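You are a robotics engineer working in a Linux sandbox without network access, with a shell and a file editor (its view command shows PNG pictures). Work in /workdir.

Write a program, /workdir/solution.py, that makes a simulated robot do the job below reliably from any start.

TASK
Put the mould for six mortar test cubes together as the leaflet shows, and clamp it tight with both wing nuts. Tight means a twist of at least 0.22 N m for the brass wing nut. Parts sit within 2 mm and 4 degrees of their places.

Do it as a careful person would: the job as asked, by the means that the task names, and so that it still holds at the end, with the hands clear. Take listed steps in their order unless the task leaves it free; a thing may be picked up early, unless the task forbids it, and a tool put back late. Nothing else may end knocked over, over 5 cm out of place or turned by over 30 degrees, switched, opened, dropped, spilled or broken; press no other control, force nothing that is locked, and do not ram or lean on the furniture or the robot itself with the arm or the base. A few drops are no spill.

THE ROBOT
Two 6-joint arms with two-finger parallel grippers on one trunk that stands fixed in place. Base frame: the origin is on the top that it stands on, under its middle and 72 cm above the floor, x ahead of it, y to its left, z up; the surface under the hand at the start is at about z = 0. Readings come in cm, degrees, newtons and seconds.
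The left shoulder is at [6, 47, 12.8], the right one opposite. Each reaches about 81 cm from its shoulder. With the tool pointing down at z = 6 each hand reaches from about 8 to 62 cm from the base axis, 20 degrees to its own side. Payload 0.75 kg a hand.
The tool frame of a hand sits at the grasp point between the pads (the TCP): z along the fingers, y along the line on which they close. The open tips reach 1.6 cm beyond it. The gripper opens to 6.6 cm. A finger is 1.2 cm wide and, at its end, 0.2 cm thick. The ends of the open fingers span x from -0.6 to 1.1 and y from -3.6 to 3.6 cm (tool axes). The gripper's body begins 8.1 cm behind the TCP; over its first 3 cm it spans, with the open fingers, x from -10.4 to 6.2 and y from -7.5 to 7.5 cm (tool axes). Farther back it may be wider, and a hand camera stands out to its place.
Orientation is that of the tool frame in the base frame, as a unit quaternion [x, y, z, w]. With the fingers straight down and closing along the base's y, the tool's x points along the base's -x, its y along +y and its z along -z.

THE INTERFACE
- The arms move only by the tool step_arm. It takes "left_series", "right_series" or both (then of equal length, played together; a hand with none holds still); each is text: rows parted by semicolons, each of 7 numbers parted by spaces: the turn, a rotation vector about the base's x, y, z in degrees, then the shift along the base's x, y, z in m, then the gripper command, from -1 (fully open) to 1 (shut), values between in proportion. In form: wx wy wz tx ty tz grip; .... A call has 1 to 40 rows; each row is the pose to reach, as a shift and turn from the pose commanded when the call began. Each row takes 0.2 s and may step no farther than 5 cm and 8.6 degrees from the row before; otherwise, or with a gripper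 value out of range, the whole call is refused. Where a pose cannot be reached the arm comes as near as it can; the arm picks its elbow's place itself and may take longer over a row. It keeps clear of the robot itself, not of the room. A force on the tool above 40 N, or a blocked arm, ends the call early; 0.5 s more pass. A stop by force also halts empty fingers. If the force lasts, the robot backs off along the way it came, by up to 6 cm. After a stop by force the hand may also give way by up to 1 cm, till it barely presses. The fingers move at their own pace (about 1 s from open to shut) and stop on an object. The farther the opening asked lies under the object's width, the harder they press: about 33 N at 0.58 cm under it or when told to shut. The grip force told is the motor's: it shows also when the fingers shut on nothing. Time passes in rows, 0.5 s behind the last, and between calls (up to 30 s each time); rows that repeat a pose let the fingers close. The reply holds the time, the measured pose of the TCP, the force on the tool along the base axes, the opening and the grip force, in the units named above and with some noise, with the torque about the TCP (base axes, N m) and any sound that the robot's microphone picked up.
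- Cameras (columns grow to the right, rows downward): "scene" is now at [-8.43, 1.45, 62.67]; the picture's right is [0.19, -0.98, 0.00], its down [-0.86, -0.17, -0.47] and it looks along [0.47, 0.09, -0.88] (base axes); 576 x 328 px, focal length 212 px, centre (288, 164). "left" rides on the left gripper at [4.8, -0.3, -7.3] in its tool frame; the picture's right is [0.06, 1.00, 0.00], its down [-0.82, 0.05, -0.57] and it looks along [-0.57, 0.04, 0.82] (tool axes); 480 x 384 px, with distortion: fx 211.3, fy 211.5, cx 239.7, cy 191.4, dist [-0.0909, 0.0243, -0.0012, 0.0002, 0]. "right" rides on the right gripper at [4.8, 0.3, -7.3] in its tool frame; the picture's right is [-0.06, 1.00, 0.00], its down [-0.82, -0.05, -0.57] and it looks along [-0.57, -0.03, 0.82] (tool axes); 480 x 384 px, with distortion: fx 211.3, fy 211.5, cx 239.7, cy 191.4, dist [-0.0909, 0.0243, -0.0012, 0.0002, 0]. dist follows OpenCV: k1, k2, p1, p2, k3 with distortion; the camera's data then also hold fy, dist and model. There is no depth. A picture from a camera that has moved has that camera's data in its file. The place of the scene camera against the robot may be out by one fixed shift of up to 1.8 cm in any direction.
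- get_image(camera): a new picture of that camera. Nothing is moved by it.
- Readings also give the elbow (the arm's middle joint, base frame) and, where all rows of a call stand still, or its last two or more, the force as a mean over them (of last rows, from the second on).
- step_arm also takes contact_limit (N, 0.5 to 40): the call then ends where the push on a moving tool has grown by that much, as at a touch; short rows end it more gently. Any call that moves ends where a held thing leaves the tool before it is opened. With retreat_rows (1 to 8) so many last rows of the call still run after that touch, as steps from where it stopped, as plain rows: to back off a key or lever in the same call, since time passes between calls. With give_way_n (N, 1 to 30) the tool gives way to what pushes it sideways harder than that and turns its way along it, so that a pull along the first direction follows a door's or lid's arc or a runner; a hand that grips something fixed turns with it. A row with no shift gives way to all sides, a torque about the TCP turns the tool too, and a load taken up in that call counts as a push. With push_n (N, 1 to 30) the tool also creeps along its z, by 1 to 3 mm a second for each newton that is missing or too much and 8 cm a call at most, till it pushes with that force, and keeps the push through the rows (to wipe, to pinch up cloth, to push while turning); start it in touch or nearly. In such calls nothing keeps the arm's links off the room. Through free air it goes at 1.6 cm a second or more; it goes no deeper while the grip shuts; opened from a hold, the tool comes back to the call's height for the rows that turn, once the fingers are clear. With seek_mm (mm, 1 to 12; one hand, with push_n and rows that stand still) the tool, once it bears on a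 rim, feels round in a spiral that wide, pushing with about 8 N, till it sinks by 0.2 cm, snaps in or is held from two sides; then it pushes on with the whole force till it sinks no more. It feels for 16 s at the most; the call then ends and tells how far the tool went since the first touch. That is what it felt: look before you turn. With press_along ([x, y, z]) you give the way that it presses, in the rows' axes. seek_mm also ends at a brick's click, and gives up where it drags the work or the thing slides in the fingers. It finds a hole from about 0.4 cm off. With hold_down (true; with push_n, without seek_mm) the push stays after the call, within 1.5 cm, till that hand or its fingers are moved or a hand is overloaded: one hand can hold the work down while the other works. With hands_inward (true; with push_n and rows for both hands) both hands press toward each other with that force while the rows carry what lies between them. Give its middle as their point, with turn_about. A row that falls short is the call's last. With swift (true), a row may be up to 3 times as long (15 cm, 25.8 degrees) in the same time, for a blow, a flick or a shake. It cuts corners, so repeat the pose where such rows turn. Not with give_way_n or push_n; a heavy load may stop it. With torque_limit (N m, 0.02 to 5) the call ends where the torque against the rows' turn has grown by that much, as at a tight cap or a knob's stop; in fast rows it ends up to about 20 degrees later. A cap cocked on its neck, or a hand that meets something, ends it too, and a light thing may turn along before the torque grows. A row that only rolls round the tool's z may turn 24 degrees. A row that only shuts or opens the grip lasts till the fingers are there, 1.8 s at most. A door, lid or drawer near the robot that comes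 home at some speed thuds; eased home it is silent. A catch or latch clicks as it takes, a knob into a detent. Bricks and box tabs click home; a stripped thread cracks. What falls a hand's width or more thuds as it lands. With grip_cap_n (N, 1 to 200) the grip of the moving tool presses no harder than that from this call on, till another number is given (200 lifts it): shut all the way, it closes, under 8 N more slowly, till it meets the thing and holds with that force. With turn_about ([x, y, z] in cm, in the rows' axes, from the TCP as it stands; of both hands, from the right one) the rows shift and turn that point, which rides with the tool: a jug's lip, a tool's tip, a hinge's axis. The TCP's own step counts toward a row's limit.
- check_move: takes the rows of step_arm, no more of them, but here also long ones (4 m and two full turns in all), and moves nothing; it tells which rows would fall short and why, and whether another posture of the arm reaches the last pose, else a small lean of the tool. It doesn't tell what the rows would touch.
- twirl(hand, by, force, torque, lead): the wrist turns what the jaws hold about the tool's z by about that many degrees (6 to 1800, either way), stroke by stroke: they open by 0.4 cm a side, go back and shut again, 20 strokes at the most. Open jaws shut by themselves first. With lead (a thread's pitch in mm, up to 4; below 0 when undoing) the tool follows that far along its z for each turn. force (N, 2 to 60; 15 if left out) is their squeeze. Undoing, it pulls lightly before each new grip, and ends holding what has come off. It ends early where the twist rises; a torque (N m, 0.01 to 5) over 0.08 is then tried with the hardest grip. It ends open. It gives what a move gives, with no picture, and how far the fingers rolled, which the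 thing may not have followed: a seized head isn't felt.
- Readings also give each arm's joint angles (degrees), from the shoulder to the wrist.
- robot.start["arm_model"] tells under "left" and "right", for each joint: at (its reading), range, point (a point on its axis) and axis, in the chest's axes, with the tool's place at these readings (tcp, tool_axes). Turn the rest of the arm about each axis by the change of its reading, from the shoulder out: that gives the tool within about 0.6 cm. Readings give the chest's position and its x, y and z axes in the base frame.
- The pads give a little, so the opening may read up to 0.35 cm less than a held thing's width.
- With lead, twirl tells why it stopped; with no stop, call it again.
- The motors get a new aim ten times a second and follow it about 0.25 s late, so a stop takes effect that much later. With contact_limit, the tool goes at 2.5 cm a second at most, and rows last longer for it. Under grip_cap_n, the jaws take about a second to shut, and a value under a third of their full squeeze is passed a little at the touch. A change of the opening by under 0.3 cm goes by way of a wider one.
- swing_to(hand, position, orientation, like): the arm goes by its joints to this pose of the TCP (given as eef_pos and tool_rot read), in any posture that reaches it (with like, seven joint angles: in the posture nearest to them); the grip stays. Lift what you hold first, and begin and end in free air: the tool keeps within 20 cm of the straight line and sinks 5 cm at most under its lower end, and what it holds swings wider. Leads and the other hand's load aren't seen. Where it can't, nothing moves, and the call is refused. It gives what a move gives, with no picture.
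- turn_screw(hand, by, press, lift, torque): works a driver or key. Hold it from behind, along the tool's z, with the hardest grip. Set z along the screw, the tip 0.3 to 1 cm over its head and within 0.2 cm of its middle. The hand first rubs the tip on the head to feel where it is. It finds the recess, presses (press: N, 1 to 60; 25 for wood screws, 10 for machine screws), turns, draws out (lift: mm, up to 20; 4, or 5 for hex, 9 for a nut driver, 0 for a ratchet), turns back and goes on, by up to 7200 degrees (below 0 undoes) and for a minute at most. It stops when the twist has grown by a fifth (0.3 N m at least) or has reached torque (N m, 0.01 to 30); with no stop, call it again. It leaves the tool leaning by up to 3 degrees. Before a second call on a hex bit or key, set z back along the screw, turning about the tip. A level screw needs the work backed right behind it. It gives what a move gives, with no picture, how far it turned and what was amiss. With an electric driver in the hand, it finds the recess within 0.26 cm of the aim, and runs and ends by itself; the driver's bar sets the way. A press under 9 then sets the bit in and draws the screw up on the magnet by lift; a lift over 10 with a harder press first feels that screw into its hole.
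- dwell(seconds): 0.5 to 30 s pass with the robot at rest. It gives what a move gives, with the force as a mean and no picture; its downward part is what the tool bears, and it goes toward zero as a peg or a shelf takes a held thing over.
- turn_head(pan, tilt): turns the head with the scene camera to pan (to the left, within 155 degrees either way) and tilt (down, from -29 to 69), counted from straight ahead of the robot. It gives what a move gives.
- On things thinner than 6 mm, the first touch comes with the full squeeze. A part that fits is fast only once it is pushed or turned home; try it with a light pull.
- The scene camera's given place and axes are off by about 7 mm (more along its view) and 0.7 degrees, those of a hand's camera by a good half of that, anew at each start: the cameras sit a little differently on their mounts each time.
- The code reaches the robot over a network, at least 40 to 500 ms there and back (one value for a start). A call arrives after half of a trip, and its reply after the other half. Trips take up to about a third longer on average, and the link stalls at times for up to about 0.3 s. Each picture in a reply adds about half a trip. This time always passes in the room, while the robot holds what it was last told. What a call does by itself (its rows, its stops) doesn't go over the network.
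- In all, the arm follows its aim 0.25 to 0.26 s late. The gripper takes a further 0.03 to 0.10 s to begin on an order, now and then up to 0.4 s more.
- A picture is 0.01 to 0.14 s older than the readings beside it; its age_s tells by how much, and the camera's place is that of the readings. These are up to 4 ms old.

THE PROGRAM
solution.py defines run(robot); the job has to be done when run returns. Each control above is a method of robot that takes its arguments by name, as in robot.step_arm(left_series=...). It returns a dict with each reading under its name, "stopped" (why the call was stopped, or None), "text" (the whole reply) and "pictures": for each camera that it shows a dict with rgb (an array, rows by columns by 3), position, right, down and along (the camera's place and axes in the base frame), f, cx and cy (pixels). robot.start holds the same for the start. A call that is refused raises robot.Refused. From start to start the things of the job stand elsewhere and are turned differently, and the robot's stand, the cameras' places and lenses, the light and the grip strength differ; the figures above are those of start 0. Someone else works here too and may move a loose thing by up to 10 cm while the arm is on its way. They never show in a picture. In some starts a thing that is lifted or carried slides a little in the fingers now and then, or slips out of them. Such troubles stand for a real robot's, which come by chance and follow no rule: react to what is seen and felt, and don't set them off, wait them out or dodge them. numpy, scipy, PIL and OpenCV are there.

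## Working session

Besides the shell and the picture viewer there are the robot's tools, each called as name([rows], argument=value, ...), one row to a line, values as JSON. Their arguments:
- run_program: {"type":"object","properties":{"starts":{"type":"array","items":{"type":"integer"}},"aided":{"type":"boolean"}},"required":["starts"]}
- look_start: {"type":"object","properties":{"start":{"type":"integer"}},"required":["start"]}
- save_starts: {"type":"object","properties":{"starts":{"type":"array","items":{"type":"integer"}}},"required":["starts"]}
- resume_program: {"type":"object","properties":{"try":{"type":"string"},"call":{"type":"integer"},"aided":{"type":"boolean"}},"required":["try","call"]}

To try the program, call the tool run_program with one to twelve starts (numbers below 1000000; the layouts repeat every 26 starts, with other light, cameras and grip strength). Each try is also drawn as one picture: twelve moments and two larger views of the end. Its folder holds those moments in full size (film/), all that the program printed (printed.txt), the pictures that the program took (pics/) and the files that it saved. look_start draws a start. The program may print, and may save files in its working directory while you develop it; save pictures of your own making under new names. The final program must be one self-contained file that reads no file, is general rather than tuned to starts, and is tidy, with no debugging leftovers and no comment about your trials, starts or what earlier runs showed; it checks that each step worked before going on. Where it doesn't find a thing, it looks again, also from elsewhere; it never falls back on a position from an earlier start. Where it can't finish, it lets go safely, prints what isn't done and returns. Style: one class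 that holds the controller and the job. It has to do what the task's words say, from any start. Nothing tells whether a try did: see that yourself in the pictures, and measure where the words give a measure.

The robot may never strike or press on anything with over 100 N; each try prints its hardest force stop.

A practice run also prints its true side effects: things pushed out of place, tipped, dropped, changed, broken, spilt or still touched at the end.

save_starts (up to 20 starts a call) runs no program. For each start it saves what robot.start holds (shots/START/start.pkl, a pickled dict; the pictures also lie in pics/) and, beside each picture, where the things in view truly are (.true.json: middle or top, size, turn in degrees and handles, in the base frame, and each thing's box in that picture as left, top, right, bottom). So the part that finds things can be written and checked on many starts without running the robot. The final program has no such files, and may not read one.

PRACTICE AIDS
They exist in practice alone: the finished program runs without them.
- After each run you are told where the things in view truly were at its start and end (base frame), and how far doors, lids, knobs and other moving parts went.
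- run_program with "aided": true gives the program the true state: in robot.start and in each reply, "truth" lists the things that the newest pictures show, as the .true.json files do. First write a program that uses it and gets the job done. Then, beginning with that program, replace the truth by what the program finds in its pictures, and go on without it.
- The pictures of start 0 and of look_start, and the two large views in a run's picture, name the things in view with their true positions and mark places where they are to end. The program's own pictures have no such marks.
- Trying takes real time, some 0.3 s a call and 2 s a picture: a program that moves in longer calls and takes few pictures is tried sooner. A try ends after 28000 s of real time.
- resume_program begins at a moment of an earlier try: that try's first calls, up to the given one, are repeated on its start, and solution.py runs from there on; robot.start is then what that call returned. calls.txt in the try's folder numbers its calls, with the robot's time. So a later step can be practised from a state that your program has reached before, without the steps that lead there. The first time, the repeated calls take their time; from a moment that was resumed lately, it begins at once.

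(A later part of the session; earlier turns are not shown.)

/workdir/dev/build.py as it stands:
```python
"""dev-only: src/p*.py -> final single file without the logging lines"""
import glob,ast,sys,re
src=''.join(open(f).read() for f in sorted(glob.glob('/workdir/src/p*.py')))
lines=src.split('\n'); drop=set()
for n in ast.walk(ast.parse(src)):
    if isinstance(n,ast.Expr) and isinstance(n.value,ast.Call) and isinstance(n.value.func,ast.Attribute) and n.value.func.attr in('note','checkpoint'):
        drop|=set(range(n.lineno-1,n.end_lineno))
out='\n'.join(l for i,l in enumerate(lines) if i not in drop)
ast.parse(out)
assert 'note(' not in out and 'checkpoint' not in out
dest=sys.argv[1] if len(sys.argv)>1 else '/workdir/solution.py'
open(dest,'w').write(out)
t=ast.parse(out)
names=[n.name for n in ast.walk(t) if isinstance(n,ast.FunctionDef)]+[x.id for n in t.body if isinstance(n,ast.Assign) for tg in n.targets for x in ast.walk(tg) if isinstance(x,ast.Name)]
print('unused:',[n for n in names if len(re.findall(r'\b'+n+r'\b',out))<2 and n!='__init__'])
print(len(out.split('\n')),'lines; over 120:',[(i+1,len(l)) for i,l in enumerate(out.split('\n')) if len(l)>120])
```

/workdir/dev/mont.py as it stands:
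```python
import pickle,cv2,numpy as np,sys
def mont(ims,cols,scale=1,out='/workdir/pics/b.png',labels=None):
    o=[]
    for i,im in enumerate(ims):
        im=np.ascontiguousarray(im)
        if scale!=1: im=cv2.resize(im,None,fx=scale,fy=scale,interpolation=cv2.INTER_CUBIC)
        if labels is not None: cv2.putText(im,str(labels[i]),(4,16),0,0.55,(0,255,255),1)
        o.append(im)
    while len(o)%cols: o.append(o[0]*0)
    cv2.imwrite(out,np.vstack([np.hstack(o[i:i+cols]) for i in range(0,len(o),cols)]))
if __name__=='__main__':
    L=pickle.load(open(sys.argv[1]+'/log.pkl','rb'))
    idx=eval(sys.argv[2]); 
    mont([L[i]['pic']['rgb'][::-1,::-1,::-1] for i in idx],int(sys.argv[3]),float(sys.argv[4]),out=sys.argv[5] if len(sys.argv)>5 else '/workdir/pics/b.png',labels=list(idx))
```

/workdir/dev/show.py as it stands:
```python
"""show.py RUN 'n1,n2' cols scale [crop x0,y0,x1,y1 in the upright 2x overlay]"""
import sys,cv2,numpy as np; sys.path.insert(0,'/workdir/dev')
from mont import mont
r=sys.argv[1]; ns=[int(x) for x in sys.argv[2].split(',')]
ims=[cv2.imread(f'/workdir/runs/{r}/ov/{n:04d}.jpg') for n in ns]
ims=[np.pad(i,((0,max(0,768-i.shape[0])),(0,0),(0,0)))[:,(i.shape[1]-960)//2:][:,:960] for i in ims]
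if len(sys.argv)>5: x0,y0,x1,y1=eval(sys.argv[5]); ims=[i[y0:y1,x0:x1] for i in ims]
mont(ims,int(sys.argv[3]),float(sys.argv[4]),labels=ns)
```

```bash
cd /workdir; cp solution.py dev/stub040.py; python3 dev/build.py; for n in 1 7; do echo == $n; sed -n '/INDUCED/,$p' runs/040_start$n/log.txt | grep -v ' mv \| chose\|offset\|TEXT' | grep -v "  see s\|found\|choose" | cut -c1-210 | head -$((n==1?62:24)); done; for n in 2 3 4 5 6 8 9 10; do echo == $n; sed -n '/INDUCED/,$p' runs/040_start$n/log.txt | grep "chosen\|plan\|room" | cut -c1-150; done
```

```text
unused: []
2093 lines; over 120: [(1037, 122), (1053, 122), (2032, 121)]
== 1
172 t347 INDUCED DROP
176 t354 LOST partition 3 [24.01 -5.02 11.11] ['mount' 'staged' 'set_fingers' 'send' 'send'] None
183 t369 leads [[ 0.55 24.05 -4.97  2.00] [ 0.45 21.14 -5.99  2.01] [ 0.45 20.97  4.01  2.01] [ 0.71 50.45 20.69  2.50] [ 0.65 52.81 20.69  2.50] [ 0.67 49.93 34.31  2.75] [ 0.71 57.76 41.63  2.75] [ 0.70 50.31
187 t381  see r 0.2s jump [-0.05 -0.08 -0.03  0.01 -0.15  0.04] pl0:64/148 pa2:67/32 pa5:83/73 mi10:42/183 ou11:83/170 ou12:80/187 nu15:69/12 nu16:88/15 
189 t385  see r 0.1s jump [-0.13  0.02 -0.05  0.03 -0.26 -0.10] pl0:53/62 pa2:62/34 pa9:86/17 mi10:27/125 ou11:88/159 ou12:80/259 
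191 t390  see r 0.2s jump [0.02 0.04 0.02 0.20 0.05 0.11] pl0:78/134 pa2:80/14 pa5:83/91 pa8:80/41 pa9:84/34 mi10:53/248 ou11:87/263 ou12:70/155 
194 t414  see l 0.2s jump [ 0.02 -0.01  0.09 -0.04  0.16 -0.01] pl0:79/145 mi10:55/150 ou11:88/274 ou12:84/167 
196 t419  see l 0.2s jump [-0.04 -0.01 -0.04 -0.04 -0.08  0.03] pl0:64/80 pa2:24/12 pa4:83/22 pa5:87/27 pa7:85/21 pa8:85/22 pa9:85/25 mi10:26/160 ou11:85/148 ou12:82/229 yo13:88/53 
198 t423  see l 0.2s jump [-0.09  0.00  0.02 -0.01 -0.20  0.06] pl0:64/113 pa2:10/16 pa4:86/14 pa5:67/18 mi10:41/184 ou11:84/209 ou12:89/95 yo13:84/26 
198 t423 flat? 0.74 [  1.00  -0.04  -0.04  19.64   0.05   0.97   0.23 -26.68   0.03  -0.23   0.97   0.36]
199 t423  see l 0.1s jump [ 0.02 -0.01  0.02  0.01 -0.09 -0.01] pl0:62/111 pa2:11/16 pa3:52/12 pa4:86/13 pa5:73/18 mi10:41/181 ou11:85/207 ou12:89/93 yo13:84/15 
199 t423 plan partition right 10.27 5.50 0.00 right 2.98 5.50 0.00 True [24.23 -3.78  1.01]
201 t444  see r 1.0s jump [ 0.03 -0.02  0.02 -0.08  0.00 -0.05] pl0:84/82 pa2:66/26 pa3:62/34 pa4:72/38 pa5:86/52 pa6:71/60 pa7:79/46 pa9:80/18 mi10:55/98 ou11:73/120 ou12:51/126 yo13:86/24 
203 t448  see r 0.2s jump [0.00 0.00 0.00 0.00 0.00 0.00] pl0:87/70 pa2:64/26 pa3:45/93 pa4:77/94 pa5:84/69 pa6:84/82 pa7:83/65 pa9:85/27 mi10:65/59 ou11:80/98 ou12:84/78 yo13:83/160 NOTMET
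203 t448 LOST partition 3 [ 18.97 -28.19  -0.07] ['job' 'fill' 'mount' 'fetch' 'take'] None
211 t469 leads [[  0.55  19.07 -27.64   2.00] [  0.79  26.28  -5.59   2.75] [  0.45  21.21  -5.98   2.00] [  0.45  21.04   4.02   2.00] [  0.70  50.43  20.61   2.75] [  0.70  50.26  34.74   2.50] [  0.70  52.63
214 t478  see r 0.1s jump [ 0.06 -0.11  0.02  0.02  0.14  0.02] pl0:77/58 pa2:84/17 pa4:88/29 pa5:89/22 pa6:86/44 pa7:80/28 mi10:24/29 ou11:69/79 ou12:51/82 yo13:80/121 nu16:85/14 
216 t483  see r 0.1s jump [ 0.00  0.14 -0.02 -0.14 -0.01 -0.03] pl0:90/39 pa2:68/21 pa4:86/25 pa5:87/15 pa7:83/22 pa8:84/29 pa9:79/31 ou12:63/114 yo13:87/147 yo14:89/71 
218 t487  see r 0.1s jump [-0.03  0.00 -0.04  0.19 -0.16 -0.03] pl0:89/48 pa4:81/26 pa5:83/20 pa6:79/28 pa7:85/22 pa8:80/27 mi10:69/102 ou11:88/75 yo13:85/112 yo14:90/50 
221 t503  see r 0.2s jump [-0.04 -0.06 -0.03  0.13 -0.13  0.03] pl0:68/153 pa2:71/25 pa5:81/88 mi10:47/169 ou11:75/157 ou12:80/179 nu15:69/13 nu16:86/16 
223 t507  see r 0.1s jump [-0.14  0.06 -0.02  0.03 -0.12 -0.08] pl0:47/102 pa2:78/36 pa9:84/28 mi10:29/104 ou11:88/189 ou12:82/223 
225 t512  see r 0.1s jump [ 0.01  0.07 -0.01  0.06  0.11  0.06] pl0:74/111 pa2:84/19 pa5:83/70 pa8:81/42 pa9:83/36 mi10:47/297 ou11:90/97 ou12:73/183 
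228 t535  see r 0.1s jump [ 0.01 -0.07  0.01  0.08 -0.07 -0.00] pl0:74/120 pa2:62/37 pa5:82/54 mi10:38/175 ou11:85/197 ou12:79/82 nu16:87/16 
230 t540  see r 0.2s jump [-0.08  0.03 -0.03  0.02 -0.02 -0.01] pl0:57/81 pa2:69/37 pa9:83/80 mi10:26/141 ou11:86/150 ou12:79/242 
232 t544  see r 0.2s jump [ 0.01  0.04 -0.02  0.13  0.04  0.06] pl0:88/152 pa4:82/47 pa5:78/67 pa7:81/26 pa8:81/28 pa9:83/18 mi10:67/172 ou11:89/277 ou12:71/141 
232 t544 flat? 0.66 [-0.97 -0.22 -0.06 24.28 -0.01 -0.22  0.97 -9.38 -0.22  0.95  0.22  5.99]
233 t544  see r 0.2s jump [-0.01  0.02 -0.01 -0.02  0.02 -0.00] pl0:87/156 pa2:86/13 pa3:56/44 pa4:80/53 pa5:79/65 pa7:83/24 pa8:80/28 pa9:84/18 mi10:67/159 ou11:89/275 ou12:78/93 
233 t544 plan partition right 13.15 5.00 10 left 12.00 5.50 0.00 True [24.24 -3.67  1.01]
235 t566  see r 0.7s jump [-0.02  0.07  0.01  0.03 -0.05 -0.02] pl0:64/86 pa2:73/29 pa3:55/64 pa5:68/49 pa8:85/76 pa9:81/28 mi10:24/157 ou12:86/221 
237 t570  see r 0.1s jump [-0.01  0.03 -0.04  0.03 -0.04  0.03] pl0:58/83 pa2:84/27 pa3:53/77 pa9:79/55 mi10:23/203 ou12:83/227 
239 t573  see r 0.1s jump [ 0.01  0.00  0.00  0.01 -0.03  0.03] pl0:78/91 pa2:84/36 pa3:51/81 mi10:19/271 ou12:82/201 
241 t578 grip partition 0.64 [-0.09  0.03 -0.06 -0.04 -0.29 -0.06]
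242 t579 LOST partition 3 [24.29 -9.04  5.95] ['job' 'fill' 'mount' 'fetch' 'take'] None
250 t592 leads [[ 0.55 24.18 -6.60  2.00] [ 0.45 21.54 -5.20  2.00] [ 0.45 21.08  4.78  2.00] [ 0.71 50.40 20.75  2.50] [ 0.67 51.56 34.87  2.75] [ 0.75 58.07 42.37  2.50] [ 0.70 50.36 50.39  0.30] [ 0.67 47.92
253 t602  see r 0.2s jump [ 0.03 -0.04 -0.10  0.12  0.12  0.00] pl0:75/143 pa2:62/30 pa5:79/91 mi10:52/156 ou11:86/161 ou12:88/122 nu16:82/16 
255 t606  see r 0.2s jump [-0.09  0.05  0.01 -0.07 -0.05 -0.03] pl0:66/63 pa2:45/21 pa9:71/65 mi10:33/101 ou11:89/169 ou12:87/239 
257 t611  see r 0.2s jump [ 0.03  0.07  0.01 -0.00  0.10  0.01] pl0:73/148 pa2:87/25 pa4:86/33 pa5:83/93 pa7:79/25 pa8:82/37 pa9:82/23 mi10:52/264 ou11:89/274 ou12:86/123 
257 t611 flat? 0.78 [-0.56  0.71 -0.43 25.57 -0.31  0.30  0.90 -6.39  0.76  0.64  0.05  3.01]
258 t611  see r 0.1s jump [-0.02 -0.01  0.01 -0.03  0.03 -0.01] pl0:73/150 pa2:87/25 pa3:89/22 pa4:85/36 pa5:83/89 pa7:78/26 pa8:82/37 pa9:82/23 mi10:50/261 ou11:89/275 ou12:88/117 
258 t611 make room 10.87 partition
262 t644  see r 0.2s jump [ 0.12 -0.08  0.03 -0.11 -0.16 -0.03] pl0:57/164 pa2:80/22 pa3:77/55 pa4:88/23 pa5:74/17 pa8:85/61 pa9:84/103 mi10:55/200 ou11:83/144 ou12:85/247 
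265 t649  see r 0.2s jump [ 0.03 -0.01 -0.00  0.09 -0.02 -0.06] pl0:90/106 pa2:88/36 pa3:74/57 pa4:84/35 pa5:75/25 pa8:77/12 pa9:86/92 mi10:62/143 ou11:68/66 ou12:86/239 
268 t653  see r 0.2s jump [ 0.03  0.01  0.00 -0.03 -0.01  0.04] pl0:91/101 pa2:87/61 pa3:64/28 pa4:83/26 pa5:77/12 pa9:87/45 mi10:69/108 ou11:85/66 ou12:88/229 
270 t657 grip partition 0.54 [-0.01 -0.09  0.07  0.05  0.02 -0.08]
271 t657  see r 0.1s jump [-0.01 -0.01 -0.02 -0.03  0.01  0.02] pl0:91/103 pa2:88/39 pa3:63/31 pa4:84/30 pa5:77/23 pa9:87/42 mi10:71/52 ou11:89/19 ou12:88/223 r-held [-0.01  0.00  0.02 -0.30  0.07 -0.19] 
273 t661  see r 0.2s jump [-0.01  0.01  0.02 -0.11 -0.11 -0.05] pl0:42/145 pa2:85/72 pa3:82/59 pa4:85/37 pa5:78/29 pa8:84/53 pa9:84/103 mi10:57/200 ou11:73/31 ou12:85/249 yo13:89/24 r-held [ 0.05 -0.01  0.04  0
277 t677  see r 0.1s jump [-0.00 -0.02  0.11 -0.11  0.01 -0.01] pl0:88/58 pa2:80/61 ou12:80/129 r-held [ 0.18  0.03  0.12  0.15  3.70 -0.68] 
282 t687  see r 0.1s jump [ 0.01 -0.00  0.04  0.01  0.08 -0.02] pl0:88/56 pa2:84/49 ou12:80/131 
282 t687 make room 7.75 partition
282 t687 LOST partition 3 [25.49 -6.48  3.26] ['job' 'fill' 'mount' 'fetch' 'make_room'] None
290 t704 leads [[ 0.55 24.46 -4.21  2.00] [ 0.45 21.55 -5.20  2.00] [ 0.45 21.08  4.79  2.00] [ 0.71 50.44 20.73  2.50] [ 0.65 52.67 20.73  2.50] [ 0.69 51.49 34.90  2.75] [ 0.71 57.70 41.67  2.75] [ 0.70 50.30
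294 t715  see r 0.1s jump [ 0.03 -0.09 -0.08  0.16  0.11  0.00] pl0:68/152 pa2:82/53 mi10:51/197 ou11:85/186 ou12:88/148 nu15:67/12 nu16:88/15 
296 t720  see r 0.2s jump [-0.05  0.04 -0.02 -0.07  0.01 -0.07] pl0:64/48 pa2:79/40 pa9:87/48 mi10:22/92 ou11:86/193 ou12:87/272 
298 t724  see r 0.2s jump [ 0.06  0.05 -0.03  0.04  0.06  0.02] pl0:70/109 pa2:83/23 pa5:85/84 pa8:84/34 pa9:78/22 mi10:49/304 ou11:88/323 ou12:88/167 
298 t724 flat? 0.81 [-0.57  0.69 -0.44 25.54 -0.29  0.34  0.90 -6.38  0.77  0.64  0.00  3.27]
299 t724  see r 0.1s jump [-0.01 -0.01  0.01 -0.02  0.03  0.02] pl0:72/113 pa2:84/23 pa3:88/20 pa5:86/86 pa7:87/12 pa8:82/34 pa9:81/22 mi10:47/301 ou11:88/323 ou12:89/157 
299 t724 make room 7.66 partition
299 t724 LOST partition 3 [25.54 -6.38  3.25] ['job' 'fill' 'mount' 'fetch' 'make_room'] None
305 t751 leads [[ 0.55 24.44 -4.14  2.00] [ 0.45 21.55 -5.20  2.00] [ 0.45 21.08  4.79  2.00] [ 0.71 50.41 20.73  2.50] [ 0.66 52.73 20.83  2.50] [ 0.66 49.74 34.35  2.75] [ 0.70 53.56 35.75  2.50] [ 0.71 58.05
308 t761  see r 0.2s jump [ 0.01 -0.10 -0.07  0.12  0.13 -0.03] pl0:65/159 pa2:79/56 pa5:83/49 mi10:51/209 ou11:86/176 ou12:88/144 nu15:77/12 nu16:76/16 
310 t765  see r 0.2s jump [-0.06  0.03 -0.01 -0.07 -0.02 -0.01] pl0:53/57 pa2:80/26 mi10:29/115 ou11:87/161 ou12:88/270 
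312 t770  see r 0.2s jump [0.03 0.05 0.01 0.00 0.12 0.05] pl0:73/138 pa2:83/30 pa5:85/72 pa8:81/39 pa9:84/49 mi10:51/267 ou11:86/271 ou12:86/168 
== 7
168 t338 INDUCED DROP
172 t345 LOST partition 3 [34.03 -6.36  8.82] ['mount' 'staged' 'set_fingers' 'send' 'send'] None
182 t368 leads [[ 0.55 34.88 -6.50  2.00] [ 0.45 30.44 -5.46  2.00] [ 0.45 31.68  4.46  2.00] [ 0.73 56.63 23.11  2.75] [ 0.70 55.53 47.69  2.50] [ 0.70 57.65 51.08  0.30]]
186 t379  see r 0.2s jump [ 0.03  0.05  0.05 -0.06 -0.09  0.06] pl0:65/157 pa2:52/30 pa5:67/27 mi10:78/169 ou11:80/149 ou12:82/172 nu15:55/15 nu16:68/18 
188 t384  see r 0.2s jump [ 0.14 -0.00  0.00  0.15  0.23 -0.08] pl0:50/70 pa2:73/37 pa9:73/56 mi10:63/143 ou11:84/148 ou12:83/217 
190 t388  see r 0.1s jump [ 0.04  0.03 -0.06  0.01 -0.16  0.05] pl0:69/104 pa2:89/16 pa5:58/23 pa8:71/47 pa9:77/68 mi10:86/306 ou11:87/93 ou12:77/145 
190 t388 flat? 0.80 [ 0.03 -0.38 -0.92 35.90  0.99  0.14 -0.03 -6.38  0.14 -0.91  0.38  1.18]
191 t388  see r 0.1s jump [-0.02 -0.04  0.01 -0.03 -0.01 -0.04] pl0:70/104 pa2:89/16 pa3:81/16 pa5:58/25 pa8:76/50 pa9:78/62 mi10:86/301 ou11:88/96 ou12:80/135 
192 t388 make room 9.56 partition
195 t416  see r 0.1s jump [ 0.06  0.04 -0.01 -0.11  0.12 -0.13] pl0:58/50 pa2:81/50 pa3:84/35 pa5:61/40 pa7:80/22 pa8:81/59 pa9:84/53 mi10:85/167 ou12:84/194 
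198 t421  see r 0.1s jump [-0.01 -0.02  0.01  0.01 -0.00  0.06] pl0:63/53 pa2:87/59 pa3:71/32 pa5:55/24 pa8:83/29 pa9:79/89 mi10:86/159 ou12:81/108 
200 t424  see r 0.1s jump [ 0.01  0.03 -0.00 -0.05  0.01 -0.00] pl0:76/46 pa2:79/91 pa3:47/18 pa9:81/48 mi10:87/179 ou12:88/81 
206 t434 grip partition 0.54 [-0.06  0.04 -0.11 -0.22 -0.14 -0.11]
207 t434  see r 0.1s jump [-0.04 -0.01 -0.00 -0.01 -0.03  0.03] pl0:77/48 pa2:78/71 pa3:67/20 pa9:78/40 mi10:87/181 ou12:83/53 r-held [0.01 0.01 0.06 0.13 0.83 0.32] 
209 t438  see r 0.2s jump [ 0.04  0.06 -0.03 -0.03 -0.03 -0.07] pl0:50/55 pa2:80/85 pa3:82/35 pa5:59/42 pa7:77/21 pa8:83/66 pa9:82/84 mi10:86/162 ou12:84/195 r-held [-0.05 -0.00  0.20  0.03  0.28  0.39] 
213 t452  see r 0.4s jump [ 0.04  0.02  0.03  0.00 -0.10  0.15] pl0:88/41 pa2:71/82 mi10:88/101 ou11:87/122 nu16:79/34 r-held [0.08 0.02 0.44 0.37 1.55 0.08] 
213 t452 slid? 0.71 0.71 [ 0.21 -0.01  0.24  0.34  1.27 -0.31]
218 t463  see r 0.1s jump [-0.00  0.00 -0.01 -0.05 -0.04 -0.03] pl0:88/40 pa2:63/63 mi10:87/106 ou11:83/121 nu15:81/28 nu16:79/33 
218 t463 make room 9.56 partition
218 t463 LOST partition 3 [35.85 -6.35  1.08] ['job' 'fill' 'mount' 'fetch' 'make_room'] None
226 t482 leads [[ 0.55 33.52 -6.36  2.00] [ 0.45 30.46 -5.53  2.00] [ 0.45 31.70  4.39  2.00] [ 0.73 56.67 23.13  2.75] [ 0.69 58.90 23.24  2.50] [ 0.78 56.90 36.88  2.50] [ 0.70 55.56 47.54  2.50] [ 0.71 58.29
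230 t494  see r 0.1s jump [ 0.02  0.07  0.03 -0.06 -0.08  0.08] pl0:64/138 pa5:65/58 mi10:80/206 ou11:80/161 ou12:81/195 nu15:52/15 nu16:62/18 
232 t498  see r 0.1s jump [ 0.06  0.07 -0.02  0.09  0.04 -0.07] pl0:67/80 pa2:76/45 pa9:75/44 mi10:82/124 ou11:84/114 ou12:83/232 
234 t502  see r 0.1s jump [-0.01  0.03 -0.09  0.06 -0.14  0.03] pl0:78/121 pa5:69/24 pa8:75/60 pa9:73/52 mi10:85/208 ou11:83/196 ou12:81/174 
== 2
208 t360 chosen True 0.85 [-0.67 -0.07 -0.74 36.18  0.01 -1.00  0.08 -4.70 -0.74  0.05  0.67  5.25]
209 t360 plan partition right 42.64 0.60 10 right 5.05 0.60 10 True [34.18 -3.97  1.00]
== 3
233 t464 chosen True 0.85 [-0.61  0.17  0.78 27.62 -0.12 -0.99  0.12 -6.60  0.79 -0.02  0.62  5.46]
234 t464 plan partition right 16.87 0.60 10 right 34.89 0.60 10 True [29.47 -2.87  1.01]
263 t530 plan partition right 4.84 5.50 0.00 right 6.03 5.50 0.00 True [28.65  2.69  1.01]
== 4
188 t358 chosen True 0.86 [ 0.67  0.02 -0.75 29.52 -0.10  0.99 -0.06  4.66  0.74  0.12  0.66  5.20]
189 t358 plan partition left 33.58 0.60 10 left 15.15 0.60 10 True [27.99  7.42  1.01]
== 5
202 t377 chosen True 0.82 [ 0.67  0.35  0.66 31.23 -0.29  0.94 -0.20 -3.06 -0.69 -0.05  0.73  4.98]
203 t377 plan partition right 8.99 0.60 10 right 35.00 0.60 10 True [33.15 -3.13  1.01]
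== 6
189 t353 chosen True 0.90 [ 0.07  0.05  1.00 28.65  1.00  0.01 -0.07  3.08 -0.01  1.00 -0.05  6.34]
190 t353 plan partition left 7.71 5.50 10 right 23.94 5.50 0.00 True [30.99  6.46  1.01]
== 8
199 t326 chosen True 0.89 [ 0.09  0.09  0.99 26.81  0.99 -0.05 -0.09 -0.30  0.04  0.99 -0.09  1.44]
200 t326 make room 10.10 partition
222 t384 plan partition left 0.01 5.50 10 right 0.06 0.60 10 True [28.74 -4.68  1.01]
274 t482 plan partition right 0.19 5.50 10 right 0.11 5.50 10 True [28.72 -4.65  1.02]
306 t529 plan partition left 0.01 5.50 0.00 left 0.15 5.50 0.00 True [29.43  0.90  1.02]
== 9
236 t403 chosen True 0.88 [-0.79  0.62 -0.00 21.50 -0.62 -0.79 -0.01 -6.03 -0.01 -0.01  1.00  1.01]
237 t403 plan partition right 0.00 0.60 10 right 0.08 0.60 10 True [22.76  2.23  1.00]
== 10
163 t289 chosen True 0.81 [ -0.01   0.11  -0.99  33.00  -0.03   0.99   0.11 -11.22   1.00   0.03  -0.01   3.92]
174 t323 chosen True 0.79 [ -1.00  -0.00   0.02  32.55   0.00  -1.00   0.02 -27.45   0.02   0.02   1.00   0.45]
174 t323 plan partition right 10.00 0.60 10 left 32.91 5.50 0.00 True [32.37 -9.84  1.00]
```

```bash
cd /workdir; ls runs/040_start1/ov/*c.pkl runs/040_start7/ov/*c.pkl runs/040_start10/ov/*c.pkl | tr '\n' ' '; for n in 1 7 10; do echo == $n; sed -n '/INDUCED/,$p' runs/040_start$n/log.txt | grep "chosen\|plan\|room\|found\|LOST" | cut -c1-140 | head -$((n==1?34:16)); done; python3 dev/show.py 040_start1 187,189,191,294,296,298 3 0.7
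```

```text
runs/040_start1/ov/0056c.pkl runs/040_start1/ov/0087c.pkl runs/040_start1/ov/0122c.pkl runs/040_start1/ov/0156c.pkl runs/040_start1/ov/0181c.pkl runs/040_start1/ov/0191c.pkl runs/040_start1/ov/0198c.pkl runs/040_start1/ov/0208c.pkl runs/040_start1/ov/0218c.pkl runs/040_start1/ov/0225c.pkl runs/040_start1/ov/0232c.pkl runs/040_start1/ov/0246c.pkl runs/040_start1/ov/0257c.pkl runs/040_start1/ov/0286c.pkl runs/040_start1/ov/0298c.pkl runs/040_start1/ov/0303c.pkl runs/040_start1/ov/0312c.pkl runs/040_start1/ov/0317c.pkl runs/040_start10/ov/0059c.pkl runs/040_start10/ov/0093c.pkl runs/040_start10/ov/0130c.pkl runs/040_start10/ov/0153c.pkl runs/040_start10/ov/0163c.pkl runs/040_start10/ov/0174c.pkl runs/040_start10/ov/0247c.pkl runs/040_start7/ov/0055c.pkl runs/040_start7/ov/0086c.pkl runs/040_start7/ov/0120c.pkl runs/040_start7/ov/0152c.pkl runs/040_start7/ov/0178c.pkl runs/040_start7/ov/0190c.pkl runs/040_start7/ov/0223c.pkl runs/040_start7/ov/0234c.pkl runs/040_start7/ov/0314c.pkl runs/040_start7/ov/0346c.pkl == 1
176 t354 LOST partition 3 [24.01 -5.02 11.11] ['mount' 'staged' 'set_fingers' 'send' 'send'] None
191 t390 found [[  0.66  26.07 -15.32   4.81] [  0.64  21.98 -12.73   3.57] [  0.59  25.19 -13.75   4.63] [  0.59  22.84 -13.61   4.74]]
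191 t390 found [[ 0.69 23.30 -4.75  6.26] [ 0.68 21.25  8.09  5.34]]
191 t390 found [[ 0.54 24.03 -6.52  5.74] [ 0.54 23.92 -6.58  5.90] [ 0.53 24.19 -6.54  5.67] [ 0.48 23.63 -3.52  4.47]]
191 t390 chosen True 0.55 [  0.99   0.05  -0.11  26.18   0.01   0.89   0.46 -17.08   0.11  -0.46   0.88   2.04]
191 t390 chosen True 0.59 [  1.00   0.00  -0.03  25.98   0.02   0.84   0.55 -17.50   0.03  -0.55   0.84   2.30]
191 t390 chosen True 0.59 [  1.00  -0.01  -0.02  25.97   0.02   0.85   0.53 -17.37   0.01  -0.53   0.85   2.26]
198 t423 found [[ 0.58 20.84 10.65  3.53] [ 0.54 20.67 11.08  2.59] [ 0.52 17.99  9.66  2.59] [ 0.51 19.13 10.06  3.93]]
198 t423 found [[ 0.51 18.63  9.66  4.73] [ 0.48 21.40 -9.74  6.04]]
198 t423 found [[ 0.50 20.00  3.14  6.04] [ 0.49 20.01  1.95  5.92] [ 0.49 19.31  0.41  4.68] [ 0.49 19.36  0.55  4.79]]
198 t423 chosen True 0.70 [  1.00   0.04  -0.04  19.58  -0.03   1.00   0.07 -26.65   0.04  -0.07   1.00   0.09]
198 t423 chosen True 0.68 [  1.00   0.02  -0.07  19.67  -0.00   0.98   0.18 -26.84   0.07  -0.18   0.98   0.27]
198 t423 chosen True 0.74 [  1.00  -0.04  -0.04  19.64   0.05   0.97   0.23 -26.68   0.03  -0.23   0.97   0.36]
199 t423 plan partition right 10.27 5.50 0.00 right 2.98 5.50 0.00 True [24.23 -3.78  1.01]
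203 t448 LOST partition 3 [ 18.97 -28.19  -0.07] ['job' 'fill' 'mount' 'fetch' 'take'] None
218 t487 found [[  0.31   9.31 -32.47   2.59] [  0.30   9.35 -33.42   2.81] [  0.30   9.69 -33.45   3.07] [  0.29   8.44 -32.55   1.85]]
218 t487 found [[  0.55  19.83 -13.15   3.95] [  0.54  21.15  -9.96   3.62]]
218 t487 chosen False 0.59 [ 1.00 -0.02 -0.01 24.30  0.02  1.00 -0.02 -3.76  0.01  0.02  1.00  0.82]
218 t487 chosen False 0.54 [ 1.00 -0.03 -0.02 24.33  0.03  1.00 -0.02 -3.77  0.02  0.02  1.00  0.78]
218 t487 chosen False 0.59 [ 1.00 -0.03 -0.00 24.40  0.03  1.00 -0.04 -3.72  0.01  0.04  1.00  0.81]
225 t512 found [[  0.65  21.61 -13.24   3.48] [  0.63  23.47 -13.23   2.65] [  0.62  22.87 -12.59   4.92] [  0.60  19.67 -12.07   3.38]]
225 t512 found [[ 0.74 23.09 -4.38  6.00] [ 0.73 22.63 -4.93  7.25]]
225 t512 found [[ 0.56 23.90 -6.57  6.15] [ 0.56 23.93 -4.27  5.90] [ 0.55 24.15 -6.54  5.95] [ 0.54 24.03 -6.44  5.60]]
225 t512 chosen True 0.58 [-0.01 -0.03 -1.00 26.55  0.99  0.15 -0.01 -6.61  0.15 -0.99  0.02  6.14]
225 t512 chosen True 0.55 [ 0.01 -0.07 -1.00 26.60  1.00  0.06  0.01 -6.67  0.06 -1.00  0.07  5.93]
225 t512 chosen True 0.52 [ 0.01 -0.04 -1.00 26.53  0.98  0.21  0.00 -6.78  0.21 -0.98  0.04  5.97]
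232 t544 found [[  0.63  21.47 -12.80   3.87] [  0.56  21.23 -12.72   3.04] [  0.55  22.86 -12.87   3.47] [  0.53  19.70 -12.87   4.32]]
232 t544 found [[  0.74  21.60 -14.75   4.33] [  0.73  22.85  -5.05   7.52]]
232 t544 found [[ 0.58 24.09 -6.42  5.77] [ 0.57 24.14 -6.38  5.86] [ 0.57 24.11 -6.51  5.91] [ 0.53 23.92 -3.37  4.66]]
232 t544 chosen True 0.57 [-0.99 -0.10 -0.12 24.57 -0.09 -0.23  0.97 -9.25 -0.13  0.97  0.22  5.36]
232 t544 chosen True 0.66 [-0.98 -0.19 -0.06 24.32 -0.01 -0.26  0.96 -9.39 -0.19  0.95  0.26  5.74]
232 t544 chosen True 0.66 [-0.97 -0.22 -0.06 24.28 -0.01 -0.22  0.97 -9.38 -0.22  0.95  0.22  5.99]
233 t544 plan partition right 13.15 5.00 10 left 12.00 5.50 0.00 True [24.24 -3.67  1.01]
242 t579 LOST partition 3 [24.29 -9.04  5.95] ['job' 'fill' 'mount' 'fetch' 'take'] None
== 7
172 t345 LOST partition 3 [34.03 -6.36  8.82] ['mount' 'staged' 'set_fingers' 'send' 'send'] None
190 t388 found [[  0.60  31.12 -12.98   3.60] [  0.59  33.56  -6.25   2.83] [  0.56  29.79 -12.72   3.33] [  0.55  32.76 -13.03   2.95]]
190 t388 found [[  0.61  32.63   8.90   4.67] [  0.58  28.82 -10.72   4.69]]
190 t388 found [[ 0.54 33.68 -6.33  2.27] [ 0.54 33.61 -6.26  2.22] [ 0.54 33.73 -6.32  2.11] [ 0.50 33.54 -6.34  3.13]]
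190 t388 chosen True 0.68 [ 0.02 -0.50 -0.87 35.74  0.99  0.15 -0.06 -6.31  0.16 -0.85  0.50  1.34]
190 t388 chosen True 0.80 [ 0.03 -0.38 -0.92 35.90  0.99  0.14 -0.03 -6.38  0.14 -0.91  0.38  1.18]
192 t388 make room 9.56 partition
218 t463 make room 9.56 partition
218 t463 LOST partition 3 [35.85 -6.35  1.08] ['job' 'fill' 'mount' 'fetch' 'make_room'] None
234 t502 found [[ 0.74 33.29 -6.67  3.45] [ 0.71 33.24 -5.83  1.42] [ 0.69 33.97 -6.14  2.60] [ 0.65 33.58 -6.15  2.83]]
234 t502 found [[  0.58  38.77   4.97   3.45] [  0.54  32.24 -17.99   3.01]]
234 t502 found [[ 0.60 33.70 -5.98  1.59] [ 0.60 33.67 -6.08  1.74] [ 0.60 33.59 -5.99  1.59] [ 0.59 33.68 -6.03  1.51]]
234 t502 chosen True 0.89 [ 0.13 -0.03 -0.99 36.01  0.99  0.02  0.12 -6.22  0.02 -1.00  0.03  1.13]
236 t502 plan partition right 0.00 5.50 10 right 0.00 5.50 10 False [ 9.50 -2.00  0.30]
259 t575 plan partition left 0.00 5.50 10 right 0.13 0.60 10 True [33.09 -9.28  0.99]
314 t702 plan partition right 0.00 5.50 0.00 right 0.14 5.50 0.00 True [33.80 -3.70  1.00]
== 10
148 t257 LOST partition 2 [ 32.51 -11.04  11.16] ['mount' 'staged' 'set_fingers' 'send' 'send'] None
163 t289 found [[  0.62  30.54 -11.02   5.18] [  0.62  30.18 -10.04   5.63] [  0.59  31.06 -10.57   4.13] [  0.56  26.56 -12.95   2.90]]
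163 t289 found [[  0.83  30.15 -10.84   4.06] [  0.71  23.43  -3.20   3.47]]
163 t289 found [[  0.63  30.60 -11.15   3.90] [  0.63  30.52 -11.12   3.77] [  0.62  30.66 -11.15   3.63] [  0.48  32.15  -1.01   3.45]]
163 t289 chosen True 0.81 [ -0.01   0.11  -0.99  33.00  -0.03   0.99   0.11 -11.22   1.00   0.03  -0.01   3.92]
174 t323 found [[  0.64  32.85 -27.36   3.68] [  0.59  32.59 -27.32   5.14] [  0.57  33.90 -27.48   3.15] [  0.53  32.68 -27.43   6.82]]
174 t323 found [[  0.96  33.05 -27.23   2.75] [  0.88  31.81 -27.26   2.85]]
174 t323 chosen True 0.79 [ -1.00  -0.00   0.02  32.55   0.00  -1.00   0.02 -27.45   0.02   0.02   1.00   0.45]
174 t323 plan partition right 10.00 0.60 10 left 32.91 5.50 0.00 True [32.37 -9.84  1.00]
```

View /workdir/pics/b.png

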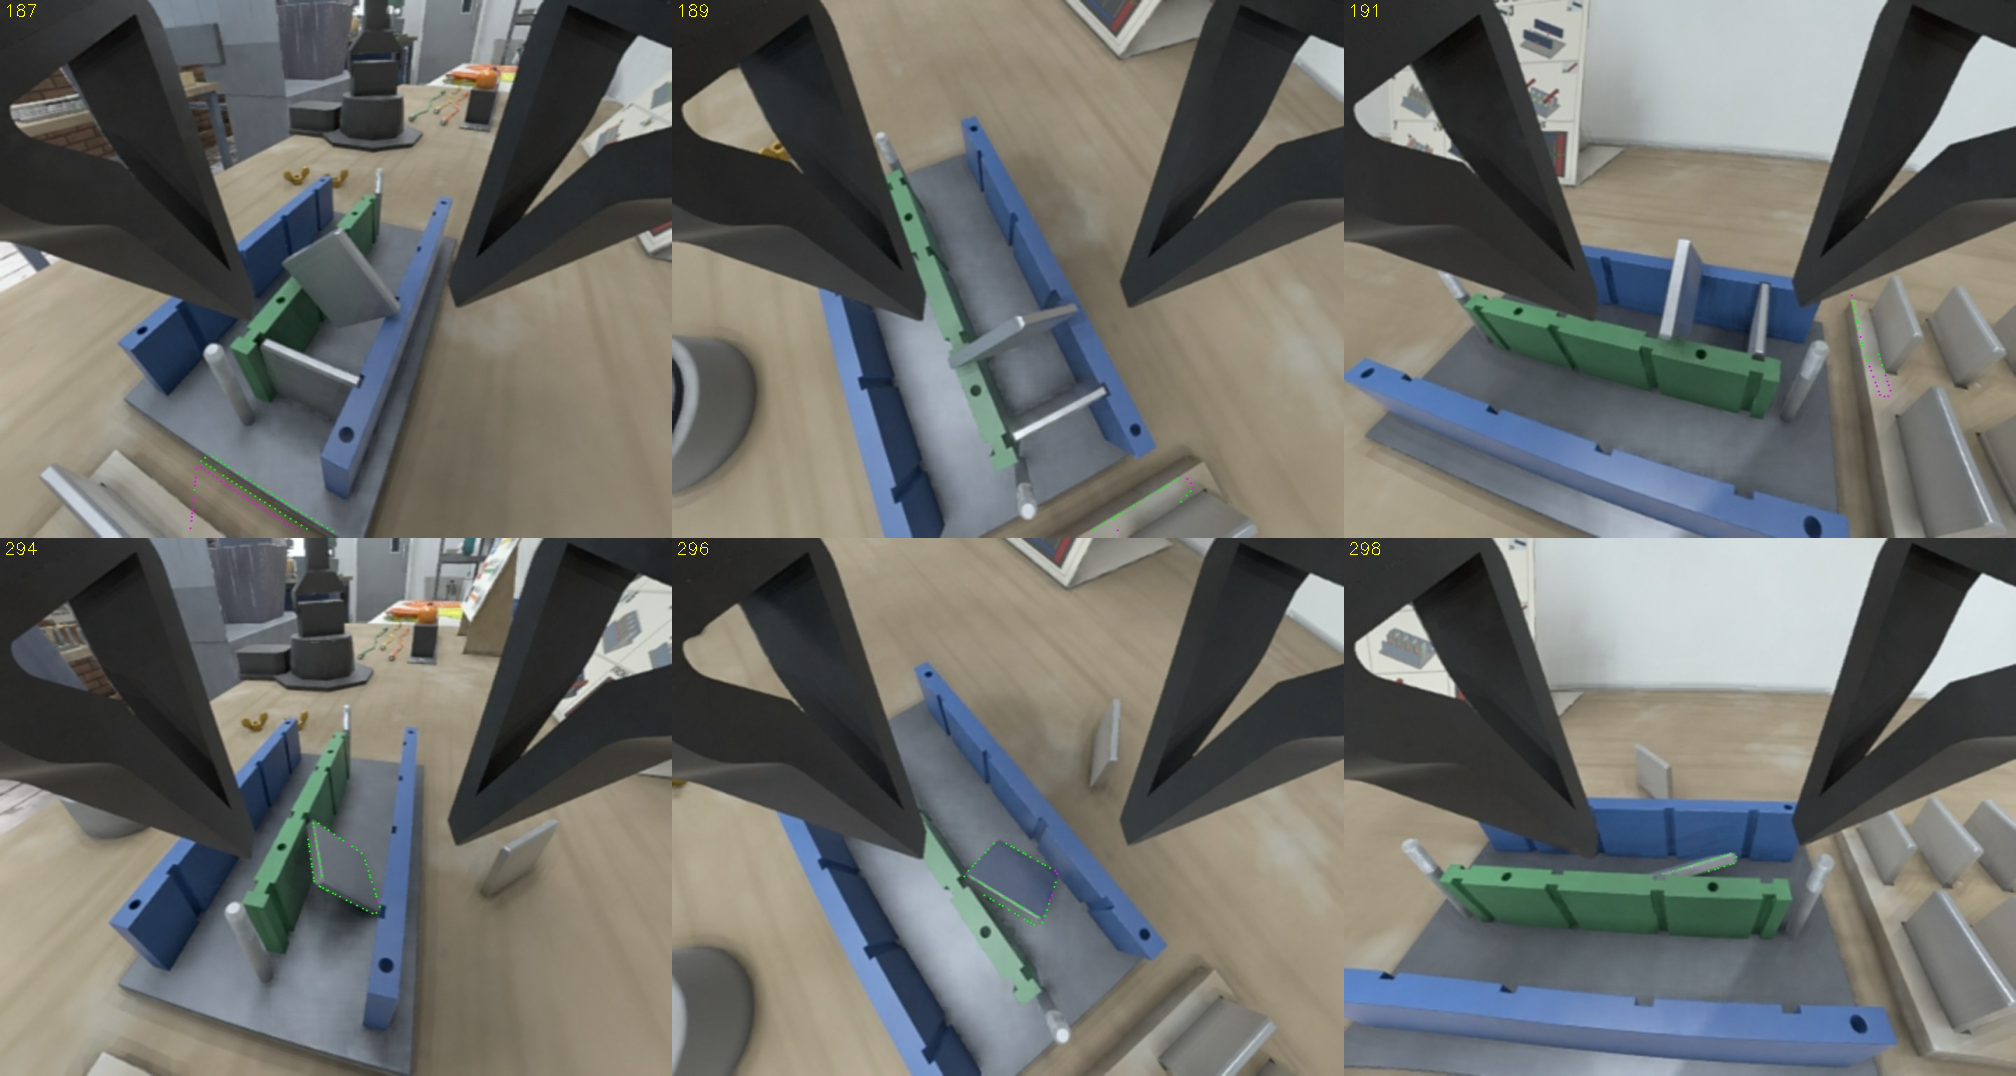

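```bash
cd /workdir; python3 dev/build.py; wc -l src/*.py solution.py; awk 'length>120 {print FILENAME": "FNR": "$0}' solution.py
```

```text
unused: []
2093 lines; over 120: [(1037, 122), (1053, 122), (2032, 121)]
   571 src/p1_geometry.py
   500 src/p2_core.py
   204 src/p3_motion.py
   842 src/p4_job.py
  2092 solution.py
  4209 total
solution.py: 1037:         """A picture's camera, and the sharp edges in the mould that nothing explains, as vectors at twice their angle."""
solution.py: 1053:         """Likely poses of a partition that has fallen into the mould; it has the base's colour, so only its rim shows."""
solution.py: 2032:             left = [[seat for seat in row if all(np.abs(seat - each)[:3, 3].max() > 1 for each in used)] for row in rows]
```

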